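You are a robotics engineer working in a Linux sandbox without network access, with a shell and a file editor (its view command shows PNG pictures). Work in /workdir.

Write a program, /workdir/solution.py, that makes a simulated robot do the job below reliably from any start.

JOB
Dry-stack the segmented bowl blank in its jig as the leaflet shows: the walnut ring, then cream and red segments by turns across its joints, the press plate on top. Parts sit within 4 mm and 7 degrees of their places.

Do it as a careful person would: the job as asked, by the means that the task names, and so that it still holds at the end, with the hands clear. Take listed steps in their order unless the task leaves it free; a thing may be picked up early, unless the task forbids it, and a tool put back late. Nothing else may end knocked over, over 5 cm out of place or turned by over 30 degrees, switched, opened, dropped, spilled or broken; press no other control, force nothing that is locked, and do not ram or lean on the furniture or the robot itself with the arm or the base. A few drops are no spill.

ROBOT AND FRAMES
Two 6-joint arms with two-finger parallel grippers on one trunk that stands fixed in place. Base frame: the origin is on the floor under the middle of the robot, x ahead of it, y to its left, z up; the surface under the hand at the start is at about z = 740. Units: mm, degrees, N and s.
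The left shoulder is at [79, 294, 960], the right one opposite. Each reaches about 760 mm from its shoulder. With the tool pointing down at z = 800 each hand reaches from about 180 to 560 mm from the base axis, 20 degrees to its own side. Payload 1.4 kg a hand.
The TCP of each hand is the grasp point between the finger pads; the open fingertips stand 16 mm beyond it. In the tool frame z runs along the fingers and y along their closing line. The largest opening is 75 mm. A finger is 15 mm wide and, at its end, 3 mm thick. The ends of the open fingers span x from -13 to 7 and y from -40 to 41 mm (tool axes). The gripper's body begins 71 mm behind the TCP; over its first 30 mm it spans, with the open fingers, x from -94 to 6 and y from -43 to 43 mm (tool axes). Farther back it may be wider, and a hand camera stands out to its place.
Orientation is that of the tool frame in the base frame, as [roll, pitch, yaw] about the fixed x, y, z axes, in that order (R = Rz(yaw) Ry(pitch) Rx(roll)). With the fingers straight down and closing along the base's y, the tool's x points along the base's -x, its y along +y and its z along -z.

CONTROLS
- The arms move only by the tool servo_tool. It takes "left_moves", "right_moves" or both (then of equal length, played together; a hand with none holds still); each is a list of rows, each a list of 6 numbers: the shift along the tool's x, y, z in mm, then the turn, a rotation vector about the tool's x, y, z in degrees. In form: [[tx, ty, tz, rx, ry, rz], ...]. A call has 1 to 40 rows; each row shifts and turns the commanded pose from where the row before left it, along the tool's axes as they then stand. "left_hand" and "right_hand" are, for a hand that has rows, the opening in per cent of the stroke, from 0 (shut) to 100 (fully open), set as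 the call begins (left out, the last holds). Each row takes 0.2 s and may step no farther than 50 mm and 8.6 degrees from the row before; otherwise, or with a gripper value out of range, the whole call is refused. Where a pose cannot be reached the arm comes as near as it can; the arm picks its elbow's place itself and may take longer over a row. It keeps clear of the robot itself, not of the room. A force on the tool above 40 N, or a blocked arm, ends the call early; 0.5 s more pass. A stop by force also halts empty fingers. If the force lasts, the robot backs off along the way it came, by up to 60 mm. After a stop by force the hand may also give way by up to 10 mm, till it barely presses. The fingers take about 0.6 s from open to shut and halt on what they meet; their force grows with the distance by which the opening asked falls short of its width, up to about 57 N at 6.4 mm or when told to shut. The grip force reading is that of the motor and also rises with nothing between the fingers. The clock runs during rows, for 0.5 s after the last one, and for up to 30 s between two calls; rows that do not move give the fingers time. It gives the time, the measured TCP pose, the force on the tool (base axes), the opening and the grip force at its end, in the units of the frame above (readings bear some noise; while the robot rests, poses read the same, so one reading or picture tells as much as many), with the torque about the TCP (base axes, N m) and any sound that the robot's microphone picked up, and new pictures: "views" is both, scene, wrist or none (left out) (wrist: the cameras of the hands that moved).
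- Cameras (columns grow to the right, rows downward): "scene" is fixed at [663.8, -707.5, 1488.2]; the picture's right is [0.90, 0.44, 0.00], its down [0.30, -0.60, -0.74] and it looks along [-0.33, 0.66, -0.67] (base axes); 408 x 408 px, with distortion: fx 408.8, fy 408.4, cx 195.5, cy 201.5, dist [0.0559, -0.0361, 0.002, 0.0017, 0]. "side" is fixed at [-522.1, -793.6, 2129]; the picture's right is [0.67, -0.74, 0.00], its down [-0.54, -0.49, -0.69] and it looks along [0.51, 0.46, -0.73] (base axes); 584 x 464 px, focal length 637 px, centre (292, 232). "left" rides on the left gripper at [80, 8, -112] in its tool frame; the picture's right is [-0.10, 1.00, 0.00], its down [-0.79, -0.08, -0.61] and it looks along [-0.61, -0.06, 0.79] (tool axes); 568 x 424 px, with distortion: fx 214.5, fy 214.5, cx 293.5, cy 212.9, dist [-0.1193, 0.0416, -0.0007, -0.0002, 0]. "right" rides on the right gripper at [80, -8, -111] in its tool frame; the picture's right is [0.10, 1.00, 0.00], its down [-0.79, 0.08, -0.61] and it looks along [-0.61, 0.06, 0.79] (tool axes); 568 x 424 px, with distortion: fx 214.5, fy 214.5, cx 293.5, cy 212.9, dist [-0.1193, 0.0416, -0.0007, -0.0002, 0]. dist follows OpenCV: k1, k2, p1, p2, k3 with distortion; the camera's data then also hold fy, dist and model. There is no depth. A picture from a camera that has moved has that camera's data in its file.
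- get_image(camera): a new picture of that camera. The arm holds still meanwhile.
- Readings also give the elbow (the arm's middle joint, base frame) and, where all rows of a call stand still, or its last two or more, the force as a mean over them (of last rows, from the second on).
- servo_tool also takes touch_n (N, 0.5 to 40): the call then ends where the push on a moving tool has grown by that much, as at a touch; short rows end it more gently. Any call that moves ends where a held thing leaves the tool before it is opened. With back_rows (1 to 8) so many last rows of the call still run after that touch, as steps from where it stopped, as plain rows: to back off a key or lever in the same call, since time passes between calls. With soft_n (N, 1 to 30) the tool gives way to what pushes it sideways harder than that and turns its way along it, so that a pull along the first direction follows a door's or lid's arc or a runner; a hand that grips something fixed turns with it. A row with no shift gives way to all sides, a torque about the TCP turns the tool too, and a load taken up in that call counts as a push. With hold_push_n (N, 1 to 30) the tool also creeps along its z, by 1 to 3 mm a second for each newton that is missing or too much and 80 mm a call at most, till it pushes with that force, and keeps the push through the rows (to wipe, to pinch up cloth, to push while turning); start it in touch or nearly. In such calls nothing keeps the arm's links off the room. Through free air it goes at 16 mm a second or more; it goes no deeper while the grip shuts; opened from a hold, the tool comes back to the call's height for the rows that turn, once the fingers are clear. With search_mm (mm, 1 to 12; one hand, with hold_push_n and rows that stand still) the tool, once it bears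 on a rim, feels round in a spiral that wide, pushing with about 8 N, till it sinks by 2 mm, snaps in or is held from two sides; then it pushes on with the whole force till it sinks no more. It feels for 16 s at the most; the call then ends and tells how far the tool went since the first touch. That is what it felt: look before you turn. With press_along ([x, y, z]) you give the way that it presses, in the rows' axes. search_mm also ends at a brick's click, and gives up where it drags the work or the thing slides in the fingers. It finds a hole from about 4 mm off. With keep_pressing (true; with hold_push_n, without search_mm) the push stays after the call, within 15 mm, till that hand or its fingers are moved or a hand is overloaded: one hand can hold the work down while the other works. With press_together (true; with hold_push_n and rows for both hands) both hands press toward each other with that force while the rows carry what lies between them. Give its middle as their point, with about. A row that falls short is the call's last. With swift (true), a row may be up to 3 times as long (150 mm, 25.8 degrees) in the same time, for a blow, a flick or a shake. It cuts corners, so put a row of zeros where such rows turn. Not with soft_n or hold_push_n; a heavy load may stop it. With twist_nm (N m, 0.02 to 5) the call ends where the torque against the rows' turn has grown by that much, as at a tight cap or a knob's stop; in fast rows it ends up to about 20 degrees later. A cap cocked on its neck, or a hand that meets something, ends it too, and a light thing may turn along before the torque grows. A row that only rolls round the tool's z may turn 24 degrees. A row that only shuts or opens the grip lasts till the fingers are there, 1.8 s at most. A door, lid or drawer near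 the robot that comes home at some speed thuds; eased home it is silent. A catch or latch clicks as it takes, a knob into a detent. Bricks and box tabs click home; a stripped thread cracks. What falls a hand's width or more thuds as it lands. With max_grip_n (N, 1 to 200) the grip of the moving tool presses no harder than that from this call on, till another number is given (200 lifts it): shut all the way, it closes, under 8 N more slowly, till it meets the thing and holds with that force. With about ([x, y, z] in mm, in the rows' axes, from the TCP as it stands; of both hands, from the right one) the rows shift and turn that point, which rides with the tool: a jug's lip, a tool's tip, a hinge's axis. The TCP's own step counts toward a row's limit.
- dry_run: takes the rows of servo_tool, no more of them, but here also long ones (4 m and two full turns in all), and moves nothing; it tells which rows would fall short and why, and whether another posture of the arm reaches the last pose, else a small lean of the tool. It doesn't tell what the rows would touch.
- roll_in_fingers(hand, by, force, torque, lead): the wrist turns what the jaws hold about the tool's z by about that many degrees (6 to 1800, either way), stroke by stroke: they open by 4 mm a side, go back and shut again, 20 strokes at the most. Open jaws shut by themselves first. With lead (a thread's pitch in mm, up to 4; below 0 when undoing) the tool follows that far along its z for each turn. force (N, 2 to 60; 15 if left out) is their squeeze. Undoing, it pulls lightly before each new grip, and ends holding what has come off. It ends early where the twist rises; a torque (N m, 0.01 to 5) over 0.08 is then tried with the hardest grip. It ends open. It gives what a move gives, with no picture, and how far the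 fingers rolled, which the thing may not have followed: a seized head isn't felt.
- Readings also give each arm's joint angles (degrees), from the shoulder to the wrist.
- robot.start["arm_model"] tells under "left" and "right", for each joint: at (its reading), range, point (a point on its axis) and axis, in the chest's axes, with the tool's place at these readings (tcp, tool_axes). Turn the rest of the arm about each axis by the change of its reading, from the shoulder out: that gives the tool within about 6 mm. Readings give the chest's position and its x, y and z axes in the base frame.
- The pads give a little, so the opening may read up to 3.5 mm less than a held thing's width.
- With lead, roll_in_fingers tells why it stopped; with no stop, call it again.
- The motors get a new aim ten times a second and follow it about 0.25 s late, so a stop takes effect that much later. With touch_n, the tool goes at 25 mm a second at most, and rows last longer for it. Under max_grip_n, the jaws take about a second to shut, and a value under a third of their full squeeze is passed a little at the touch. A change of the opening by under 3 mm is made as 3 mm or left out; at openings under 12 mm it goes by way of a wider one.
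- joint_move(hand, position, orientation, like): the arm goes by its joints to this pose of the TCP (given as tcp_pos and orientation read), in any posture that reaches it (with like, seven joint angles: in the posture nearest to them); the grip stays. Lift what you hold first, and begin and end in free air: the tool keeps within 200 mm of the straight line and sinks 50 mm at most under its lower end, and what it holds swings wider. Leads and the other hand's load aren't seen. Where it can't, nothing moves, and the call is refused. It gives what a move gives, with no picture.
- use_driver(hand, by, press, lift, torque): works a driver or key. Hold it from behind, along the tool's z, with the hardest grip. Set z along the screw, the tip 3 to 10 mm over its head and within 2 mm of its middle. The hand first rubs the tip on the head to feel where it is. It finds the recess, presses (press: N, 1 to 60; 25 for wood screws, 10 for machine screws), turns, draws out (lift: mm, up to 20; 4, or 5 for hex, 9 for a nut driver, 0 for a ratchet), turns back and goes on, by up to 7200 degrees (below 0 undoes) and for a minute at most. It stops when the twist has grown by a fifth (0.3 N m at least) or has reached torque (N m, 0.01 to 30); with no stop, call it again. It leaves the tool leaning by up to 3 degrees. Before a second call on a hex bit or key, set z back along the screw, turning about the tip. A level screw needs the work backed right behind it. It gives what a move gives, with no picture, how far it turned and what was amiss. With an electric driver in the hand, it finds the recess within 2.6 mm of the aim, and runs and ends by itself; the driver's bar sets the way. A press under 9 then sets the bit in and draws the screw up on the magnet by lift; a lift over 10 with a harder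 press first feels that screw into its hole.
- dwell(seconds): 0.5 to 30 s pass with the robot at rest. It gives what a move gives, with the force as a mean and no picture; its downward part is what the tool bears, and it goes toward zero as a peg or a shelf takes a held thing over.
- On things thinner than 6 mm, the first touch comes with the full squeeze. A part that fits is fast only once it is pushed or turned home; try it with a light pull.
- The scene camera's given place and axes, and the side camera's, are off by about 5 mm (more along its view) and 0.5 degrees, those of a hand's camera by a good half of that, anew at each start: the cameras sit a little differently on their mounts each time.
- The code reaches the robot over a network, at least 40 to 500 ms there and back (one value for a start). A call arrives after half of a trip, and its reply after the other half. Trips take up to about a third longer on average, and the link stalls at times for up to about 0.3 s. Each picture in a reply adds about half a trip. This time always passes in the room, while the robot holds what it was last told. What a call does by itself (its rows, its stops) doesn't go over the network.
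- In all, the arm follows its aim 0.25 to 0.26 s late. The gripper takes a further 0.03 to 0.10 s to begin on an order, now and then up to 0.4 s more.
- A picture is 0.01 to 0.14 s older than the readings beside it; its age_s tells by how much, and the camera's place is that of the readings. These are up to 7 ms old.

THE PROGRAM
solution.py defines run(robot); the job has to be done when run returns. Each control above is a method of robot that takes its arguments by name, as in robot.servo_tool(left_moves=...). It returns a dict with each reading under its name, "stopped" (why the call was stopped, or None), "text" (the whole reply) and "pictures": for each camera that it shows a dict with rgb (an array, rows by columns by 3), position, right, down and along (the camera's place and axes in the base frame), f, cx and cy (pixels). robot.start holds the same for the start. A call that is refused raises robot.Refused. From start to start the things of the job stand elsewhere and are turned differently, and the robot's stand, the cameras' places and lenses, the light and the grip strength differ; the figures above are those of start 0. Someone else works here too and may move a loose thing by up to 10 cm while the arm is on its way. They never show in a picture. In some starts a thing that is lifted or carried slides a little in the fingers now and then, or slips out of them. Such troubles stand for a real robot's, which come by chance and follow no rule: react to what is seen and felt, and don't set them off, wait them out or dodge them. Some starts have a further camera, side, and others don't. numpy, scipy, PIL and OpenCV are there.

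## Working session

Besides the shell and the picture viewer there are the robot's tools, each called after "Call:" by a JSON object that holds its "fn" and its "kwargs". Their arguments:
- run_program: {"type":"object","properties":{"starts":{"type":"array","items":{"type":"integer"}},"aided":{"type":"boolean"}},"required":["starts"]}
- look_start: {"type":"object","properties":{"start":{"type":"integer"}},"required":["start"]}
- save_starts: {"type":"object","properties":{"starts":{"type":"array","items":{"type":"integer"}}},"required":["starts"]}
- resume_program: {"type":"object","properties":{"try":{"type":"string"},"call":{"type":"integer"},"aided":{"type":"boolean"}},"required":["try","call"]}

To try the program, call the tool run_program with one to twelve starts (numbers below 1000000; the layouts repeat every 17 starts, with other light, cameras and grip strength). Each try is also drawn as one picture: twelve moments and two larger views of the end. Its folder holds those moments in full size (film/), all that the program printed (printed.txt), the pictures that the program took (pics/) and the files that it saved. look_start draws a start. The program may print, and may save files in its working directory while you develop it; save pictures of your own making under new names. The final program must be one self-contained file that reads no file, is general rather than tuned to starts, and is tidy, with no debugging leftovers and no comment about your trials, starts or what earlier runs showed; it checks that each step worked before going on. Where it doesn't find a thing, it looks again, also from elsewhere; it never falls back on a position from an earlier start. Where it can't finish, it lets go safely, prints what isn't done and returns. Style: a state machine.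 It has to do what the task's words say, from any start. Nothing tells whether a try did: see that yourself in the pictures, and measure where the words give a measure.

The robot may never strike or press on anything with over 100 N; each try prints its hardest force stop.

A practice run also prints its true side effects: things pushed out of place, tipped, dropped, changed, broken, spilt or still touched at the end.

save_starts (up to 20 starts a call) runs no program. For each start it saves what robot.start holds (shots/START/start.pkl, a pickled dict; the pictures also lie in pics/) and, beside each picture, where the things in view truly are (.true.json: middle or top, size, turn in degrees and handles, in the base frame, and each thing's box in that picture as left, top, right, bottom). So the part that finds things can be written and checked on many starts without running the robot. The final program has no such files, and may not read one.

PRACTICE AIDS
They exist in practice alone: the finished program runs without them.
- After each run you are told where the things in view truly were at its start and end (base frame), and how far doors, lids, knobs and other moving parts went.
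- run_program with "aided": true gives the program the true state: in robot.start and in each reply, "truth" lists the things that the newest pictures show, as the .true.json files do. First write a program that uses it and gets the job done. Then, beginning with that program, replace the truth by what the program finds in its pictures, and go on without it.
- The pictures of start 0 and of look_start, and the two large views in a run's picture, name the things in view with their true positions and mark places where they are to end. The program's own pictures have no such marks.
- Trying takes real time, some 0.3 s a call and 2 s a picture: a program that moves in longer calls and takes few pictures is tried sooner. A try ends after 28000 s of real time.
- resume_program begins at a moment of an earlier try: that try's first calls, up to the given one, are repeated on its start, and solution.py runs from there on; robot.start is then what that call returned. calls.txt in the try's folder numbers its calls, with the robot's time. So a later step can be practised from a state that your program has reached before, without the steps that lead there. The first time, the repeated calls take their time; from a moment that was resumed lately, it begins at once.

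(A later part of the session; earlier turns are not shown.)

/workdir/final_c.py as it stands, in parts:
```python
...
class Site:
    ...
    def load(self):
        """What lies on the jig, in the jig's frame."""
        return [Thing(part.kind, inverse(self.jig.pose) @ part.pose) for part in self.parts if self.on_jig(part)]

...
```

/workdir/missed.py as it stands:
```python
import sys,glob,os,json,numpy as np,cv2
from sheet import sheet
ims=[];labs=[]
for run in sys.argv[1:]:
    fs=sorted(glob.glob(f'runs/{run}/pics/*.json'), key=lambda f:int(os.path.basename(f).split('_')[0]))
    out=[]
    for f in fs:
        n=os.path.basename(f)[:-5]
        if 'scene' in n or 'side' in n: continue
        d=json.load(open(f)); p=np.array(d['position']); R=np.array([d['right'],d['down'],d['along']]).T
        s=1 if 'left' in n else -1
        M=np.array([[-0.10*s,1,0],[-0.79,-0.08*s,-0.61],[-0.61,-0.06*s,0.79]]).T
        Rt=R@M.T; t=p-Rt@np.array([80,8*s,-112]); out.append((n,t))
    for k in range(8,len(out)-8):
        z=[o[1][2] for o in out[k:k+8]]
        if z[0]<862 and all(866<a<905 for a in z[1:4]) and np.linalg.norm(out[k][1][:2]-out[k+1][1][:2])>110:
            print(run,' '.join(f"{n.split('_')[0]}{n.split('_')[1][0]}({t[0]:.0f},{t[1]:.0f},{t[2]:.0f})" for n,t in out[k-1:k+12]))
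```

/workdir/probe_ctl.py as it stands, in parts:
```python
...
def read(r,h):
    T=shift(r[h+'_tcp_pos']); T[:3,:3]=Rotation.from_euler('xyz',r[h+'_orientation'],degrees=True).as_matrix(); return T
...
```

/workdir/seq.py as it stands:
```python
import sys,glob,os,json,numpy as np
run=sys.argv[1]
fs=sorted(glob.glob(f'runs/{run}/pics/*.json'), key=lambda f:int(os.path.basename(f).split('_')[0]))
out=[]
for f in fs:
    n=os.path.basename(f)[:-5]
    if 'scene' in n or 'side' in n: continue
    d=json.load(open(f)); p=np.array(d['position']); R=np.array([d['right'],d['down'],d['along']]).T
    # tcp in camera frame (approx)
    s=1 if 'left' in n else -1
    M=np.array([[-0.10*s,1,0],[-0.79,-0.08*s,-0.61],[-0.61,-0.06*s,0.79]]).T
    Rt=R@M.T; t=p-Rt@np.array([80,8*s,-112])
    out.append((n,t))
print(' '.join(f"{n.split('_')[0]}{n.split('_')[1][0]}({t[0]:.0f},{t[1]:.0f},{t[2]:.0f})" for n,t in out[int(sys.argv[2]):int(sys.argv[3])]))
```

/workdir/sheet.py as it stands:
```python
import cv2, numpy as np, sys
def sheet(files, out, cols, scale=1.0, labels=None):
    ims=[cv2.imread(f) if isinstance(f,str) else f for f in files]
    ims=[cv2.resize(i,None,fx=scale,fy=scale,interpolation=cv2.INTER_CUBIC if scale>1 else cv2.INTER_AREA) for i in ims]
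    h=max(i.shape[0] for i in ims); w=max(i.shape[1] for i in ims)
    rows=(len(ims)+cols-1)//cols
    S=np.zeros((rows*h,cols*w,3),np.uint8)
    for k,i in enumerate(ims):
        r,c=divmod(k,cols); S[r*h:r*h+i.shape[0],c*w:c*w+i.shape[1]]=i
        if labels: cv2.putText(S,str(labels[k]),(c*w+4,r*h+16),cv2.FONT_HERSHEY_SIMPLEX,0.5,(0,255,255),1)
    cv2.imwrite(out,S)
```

View /workdir/last_038.png

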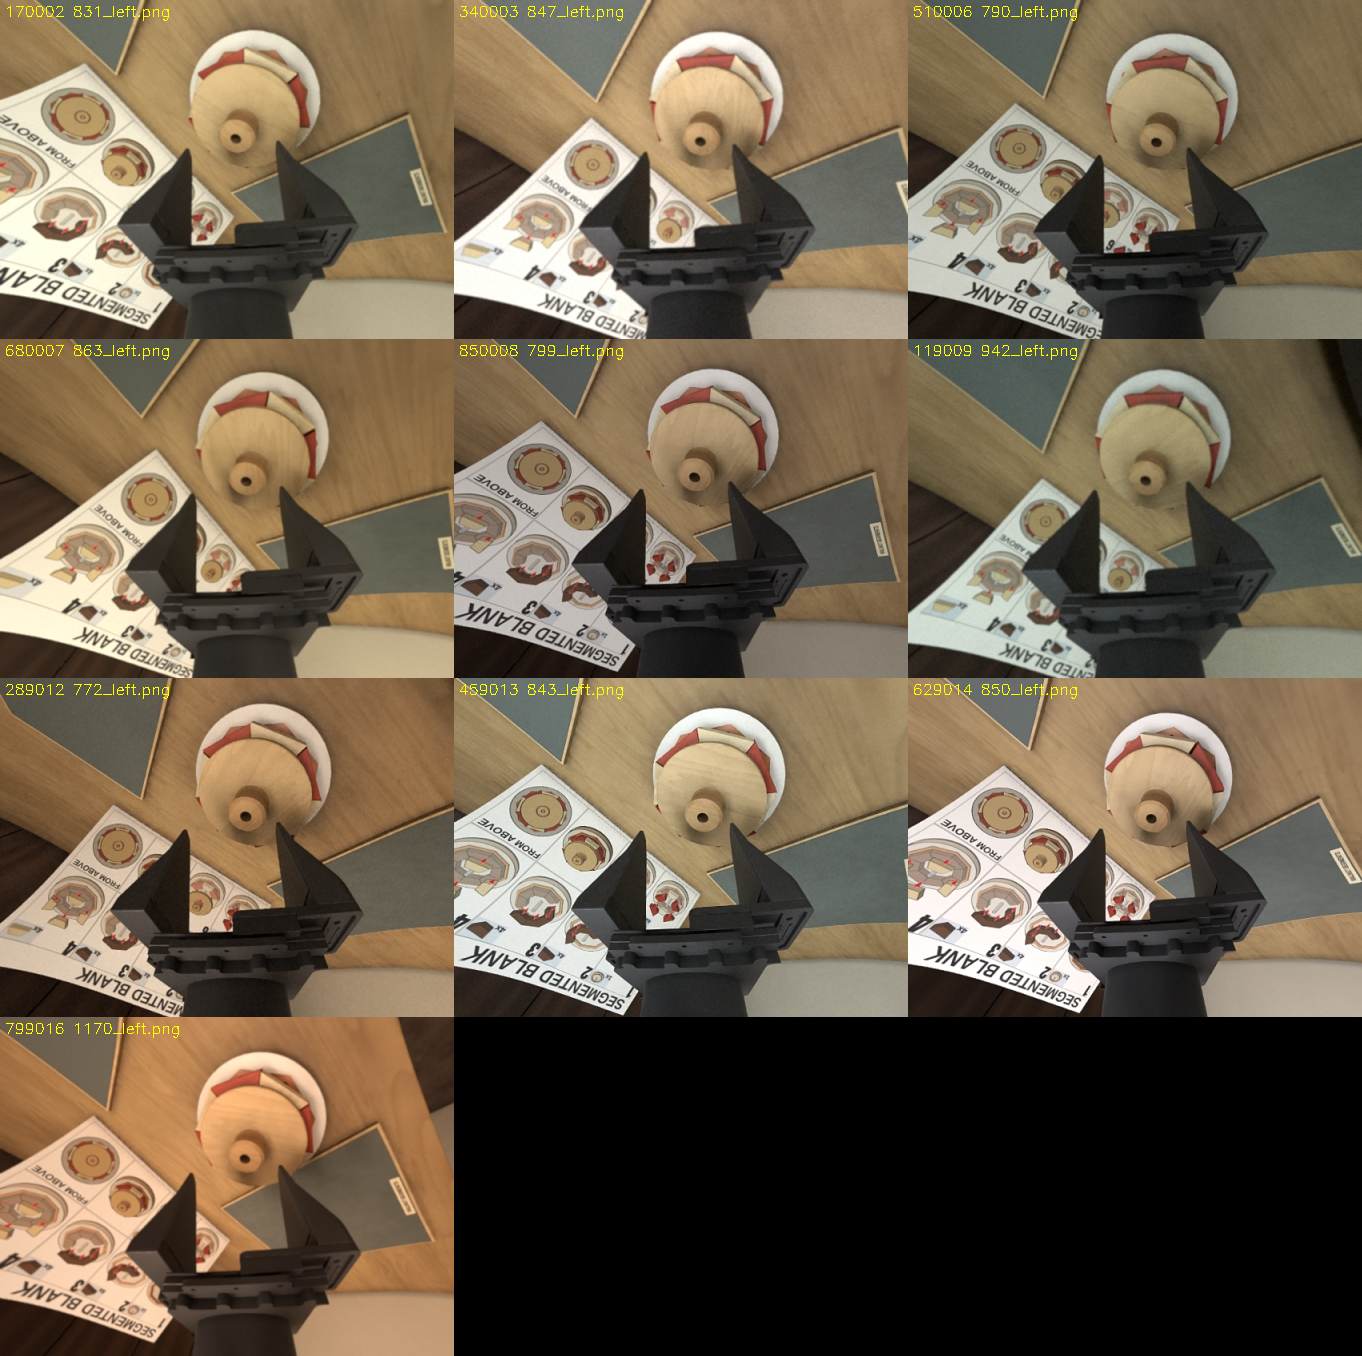

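View /workdir/lastfilm_038.png

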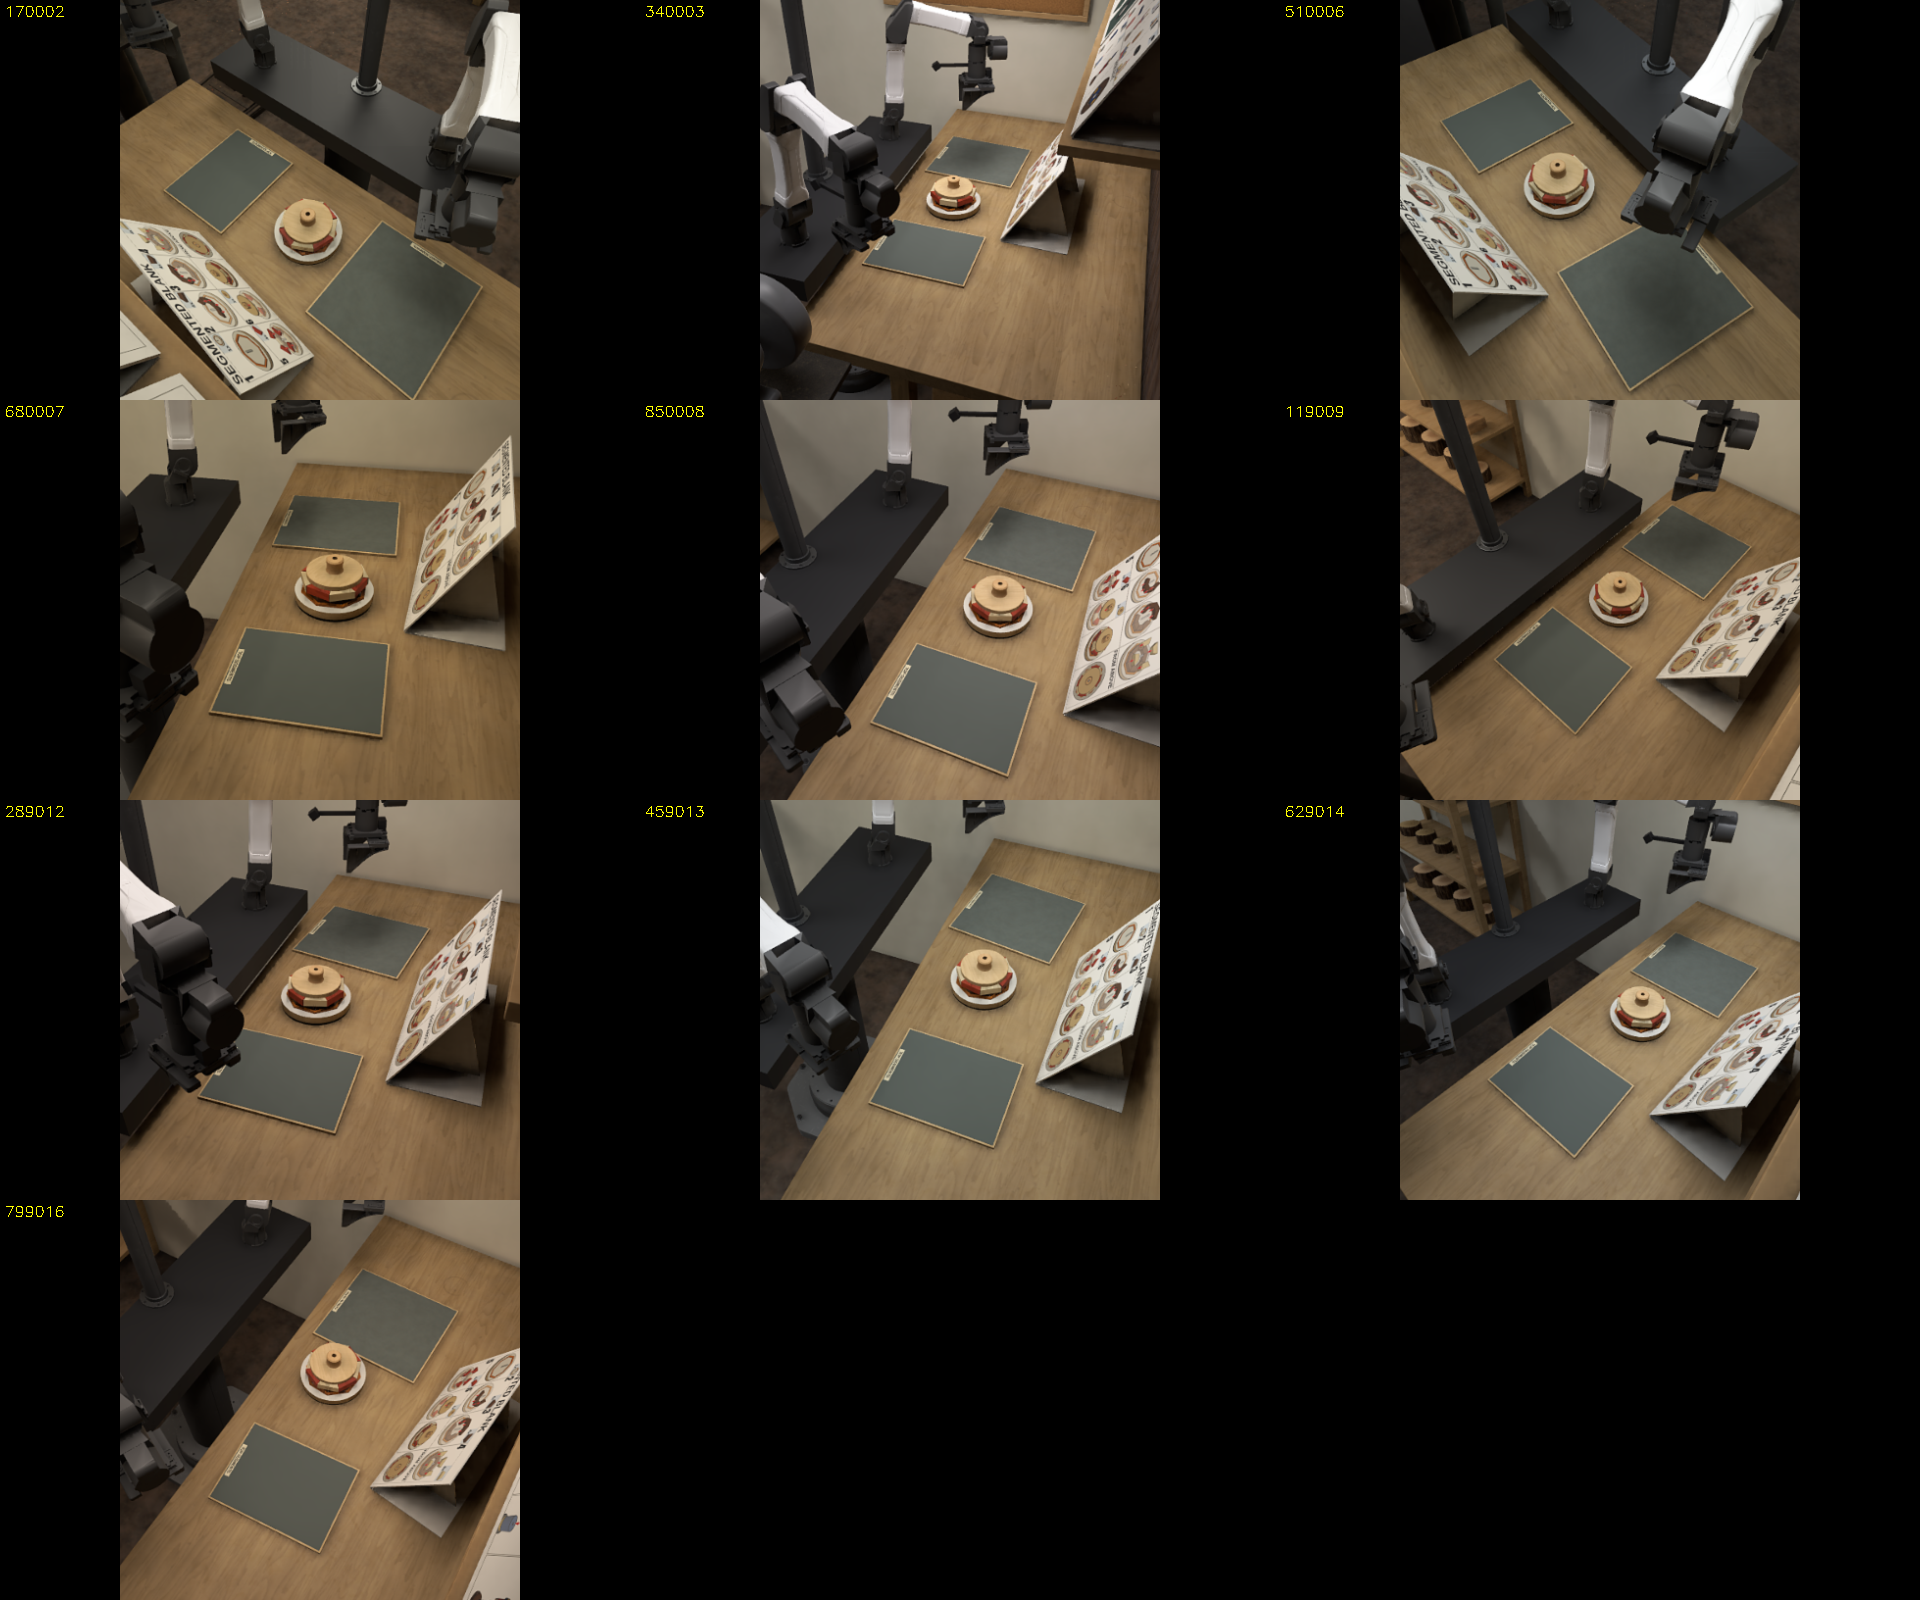

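```bash
cd /workdir && cat > reseat.py <<'EOF'
import sys,glob,os,json,numpy as np
for d in sorted(glob.glob('runs/03[5-8]_start*')):
    fs=sorted(glob.glob(f'{d}/pics/*.json'), key=lambda f:int(os.path.basename(f).split('_')[0]))
    out=[]
    for f in fs:
        n=os.path.basename(f)[:-5]
        if 'scene' in n or 'side' in n: continue
        j=json.load(open(f)); p=np.array(j['position']); R=np.array([j['right'],j['down'],j['along']]).T
        s=1 if 'left' in n else -1
        M=np.array([[-0.10*s,1,0],[-0.79,-0.08*s,-0.61],[-0.61,-0.06*s,0.79]]).T
        out.append((n,p-R@M.T@np.array([80,8*s,-112])))
    jig=np.mean([o[1][:2] for o in out[-3:]],0)
    ev=[]
    for k in range(22,len(out)-8):
        n,t=out[k]; r=np.linalg.norm(t[:2]-jig)
        if 835<t[2]<868 and 25<r<72 and out[k-1][1][2]>868: ev.append(n)
    print(d[5:],len(out),ev,'|',open(d+'/printed.txt').read().replace('The blank is stacked and the press plate is on.','OK').replace('\n','; ')[:130])
EOF
python reseat.py; python - <<'EOF'
from sheet import sheet
L=['787_left','813_right','825_right','828_right','835_right','842_left','865_left','877_left']
sheet([f'runs/038_start799016/pics/{n}.png' for n in L],'m799.png',4,0.85,L)
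EOF
```

```text
035_start221 209 ['075_left', '564_left', '664_left', '689_left', '851_left', '879_left'] | OK; 
035_start222 197 ['600_left', '766_left'] | OK; 
035_start223 176 [] | OK; 
035_start224 197 [] | grip: the fingers do not hold the walnut part; plan: no part that is needed next can be taken to its place; carry: the part cannot
035_start225 182 ['704_left'] | grip: the fingers do not hold the walnut part; OK; 
035_start226 150 [] | OK; 
035_start227 166 ['651_left'] | OK; 
035_start228 146 [] | OK; 
035_start229 181 ['488_left'] | grip: the fingers do not hold the walnut part; OK; 
036_start230 178 ['449_left'] | grip: the fingers do not hold the cream part; OK; 
036_start231 161 ['076_left', '584_right'] | OK; 
036_start232 182 [] | OK; 
036_start233 168 [] | grip: the fingers do not hold the walnut part; OK; 
036_start234 173 ['075_left'] | grip: the fingers do not hold the cream part; OK; 
036_start235 151 [] | OK; 
036_start236 153 [] | OK; 
036_start237 159 ['075_left'] | OK; 
037_start13003 164 [] | grip: the fingers do not hold the walnut part; OK; 
037_start24684 155 [] | OK; 
037_start35795 167 ['075_left', '519_left'] | OK; 
037_start46806 173 [] | approach: the plate part is not where it was; OK; 
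037_start5101 160 [] | OK; 
037_start57917 146 [] | OK; 
037_start68028 154 [] | OK; 
037_start7412 162 [] | OK; 
037_start79139 189 ['538_left', '579_left', '880_left'] | OK; 
038_start119009 194 ['365_left', '536_left', '677_left'] | carry: the part cannot be put in its place as it is held; OK; 
038_start170002 162 ['592_left'] | OK; 
038_start289012 151 [] | OK; 
038_start340003 164 [] | OK; 
038_start459013 153 ['075_left'] | OK; 
038_start510006 155 [] | OK; 
038_start629014 158 ['547_right', '583_left'] | OK; 
038_start680007 161 [] | grip: the fingers do not hold the cream part; OK; 
038_start799016 235 ['199_left', '248_left', '285_left', '842_left', '877_left', '907_left', '950_left'] | OK; 
038_start850008 153 [] | OK; 
```

View /workdir/m799.png

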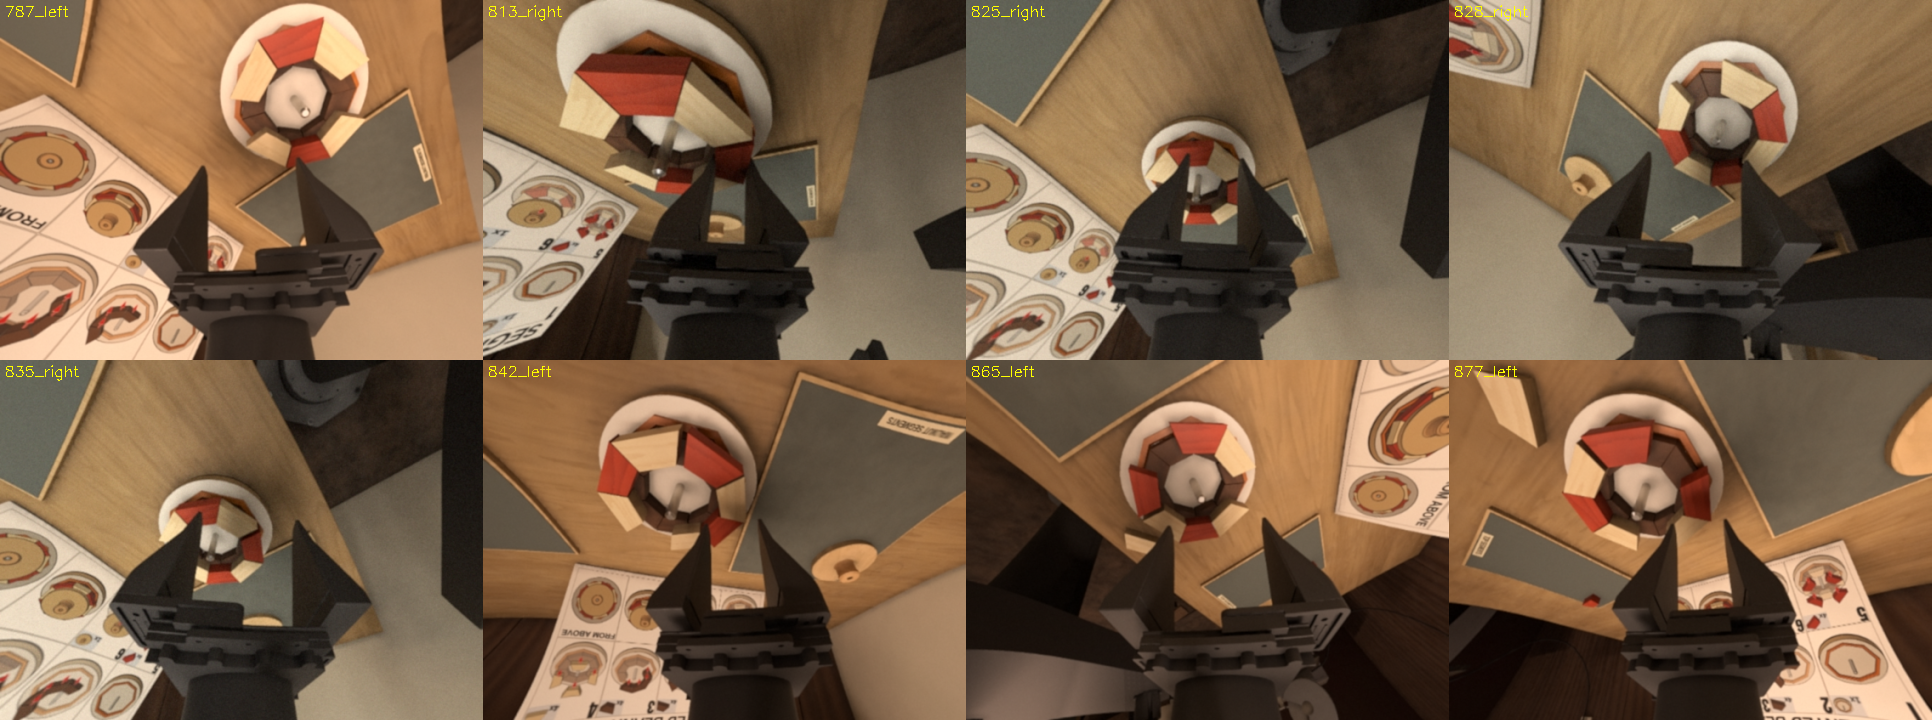

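```bash
cd /workdir && python - <<'EOF'
from sheet import sheet
L=[('035_start221','564_left'),('035_start222','600_left'),('035_start225','704_left'),('035_start227','651_left'),('035_start229','488_left'),('036_start230','449_left'),('036_start231','584_right'),('037_start35795','519_left'),('037_start79139','538_left'),('038_start119009','536_left'),('038_start170002','592_left'),('038_start629014','547_right')]
sheet([f'runs/{r}/pics/{n}.png' for r,n in L],'res.png',4,0.7,[r[9:]+' '+n for r,n in L])
EOF
python missed.py 038_start680007 038_start119009; python seq.py 038_start119009 84 104; cmp solution.py final_c.py && cmp solution.py runs/038_start799016/solution.py && echo identical; grep -n "print(" solution.py; grep -n "^import\|^from\|open(" solution.py; grep -n "#" solution.py | cut -c1-160 | head -40; tail -5 solution.py
```

```text
038_start680007 381l(461,139,878) 385l(345,-52,849) 393l(458,138,883) 395l(460,136,881) 397l(458,137,879) 400l(459,138,890) 403l(406,176,950) 406l(270,182,952) 408l(263,445,951) 410l(406,426,952) 414r(397,78,899) 417r(426,-163,951) 419r(267,-175,950)
394r(379,-189,951) 396r(268,-186,956) 398r(263,-436,954) 400r(377,-411,953) 406l(410,30,857) 414l(356,109,859) 420l(366,105,798) 422l(365,106,802) 424l(365,104,805) 429l(354,109,803) 438l(309,125,879) 441l(308,124,891) 443l(311,127,898) 445l(312,132,893) 449l(293,-76,852) 458l(311,71,853) 463l(308,58,808) 467l(307,58,814) 473l(308,71,814) 480l(310,128,879)
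identical
1805:                print(f'{state.__name__}: {mishap}')
2014:                print(f'finish: {mishap}')
2017:            print(f'not done: {len(places)} x {kind} not in place')
2019:            print('The blank is stacked and the press plate is on.')
8:import functools
9:import itertools
11:import cv2
12:import numpy as np
13:from scipy.optimize import least_squares, linear_sum_assignment
14:from scipy.spatial import ConvexHull
15:from scipy.spatial.transform import Rotation
20:# ------------------------------------------------------------------- poses
80:# -------------------------------------------------------------- kinematics
139:# ------------------------------------------------------------------ shapes
247:# A finger's sections along the tool's z: z, the x of its back edge, its thickness at the front edge.
283:# ---------------------------------------------------------------- pictures
289:JOINT = 2.0  # between like parts that lie nearer than this, no edge need show
416:# ----------------------------------------------------------- shape fitting
538:# ---------------------------------------------------------- finding things
584:UNSEEN, DOUBTFUL, CONVINCING, FAIR, SURE = 0.35, 0.53, 0.6, 0.68, 0.8  # merits
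923:# ------------------------------------------------------------- calibration
1019:# -------------------------------------------------------------------- arms
1032:SHOULDER = np.eye(6)[1]  # among the joints
1033:RISE = np.eye(6)[2]  # among the steps of a pose
1042:    SHOULDER_DRAG = np.array([0, 0.0024, 0, 0, 0, 0])  # added to both for each mm of reach
1273:# ---------------------------------------------------------------- planning
1277:AWKWARD, DETOUR, UPSIDE_DOWN, HOPELESS = 4.0, 4.0, 7.0, 25.0  # costs
1287:# The leaflet's steps, each with its places in the jig's frame.
1328:SEGMENT_DEPTHS = {14.5: 0.0, 10.8: 0.7, 7.5: 2.5}  # with their costs
1632:        if part.kind == 'plate':  # segments that it has knocked down may lie unseen under it or round the jig
1767:# ----------------------------------------------------------------- the job
1769:ALONG_PADS = np.array([1, 0, 1, 0, 1, 0])  # the shifts and the turn that shutting fingers leave as they are
1770:HAIR = 1.8 * Z  # a segment is let go this far over its seat, where the soft arm would skid if it pressed
1771:FAILED_RECKONINGS = ValueError, ArithmeticError, cv2.error  # where a picture shows too little to work with
1792:        self.hold = self.first_hold = None  # the held part's pose in the tool's frame: as last seen, as gripped
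1810:    # ---- states
2021:    # ---- steps that states share
        raise Mishap('the part does not go down into its place')


def run(robot):
    Job(robot).run()
```

View /workdir/res.png

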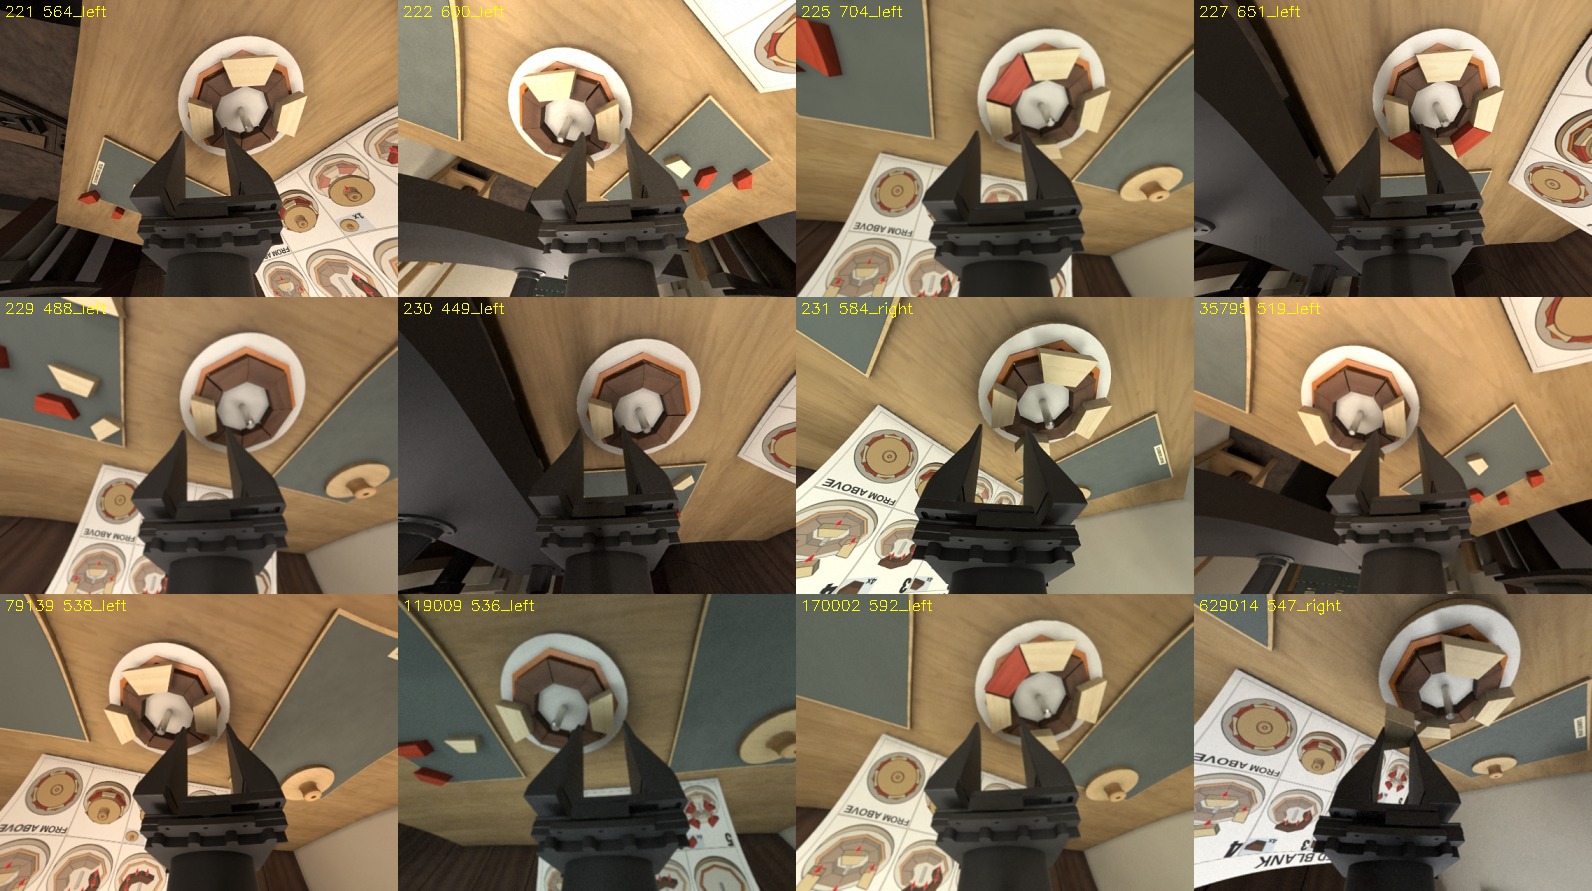

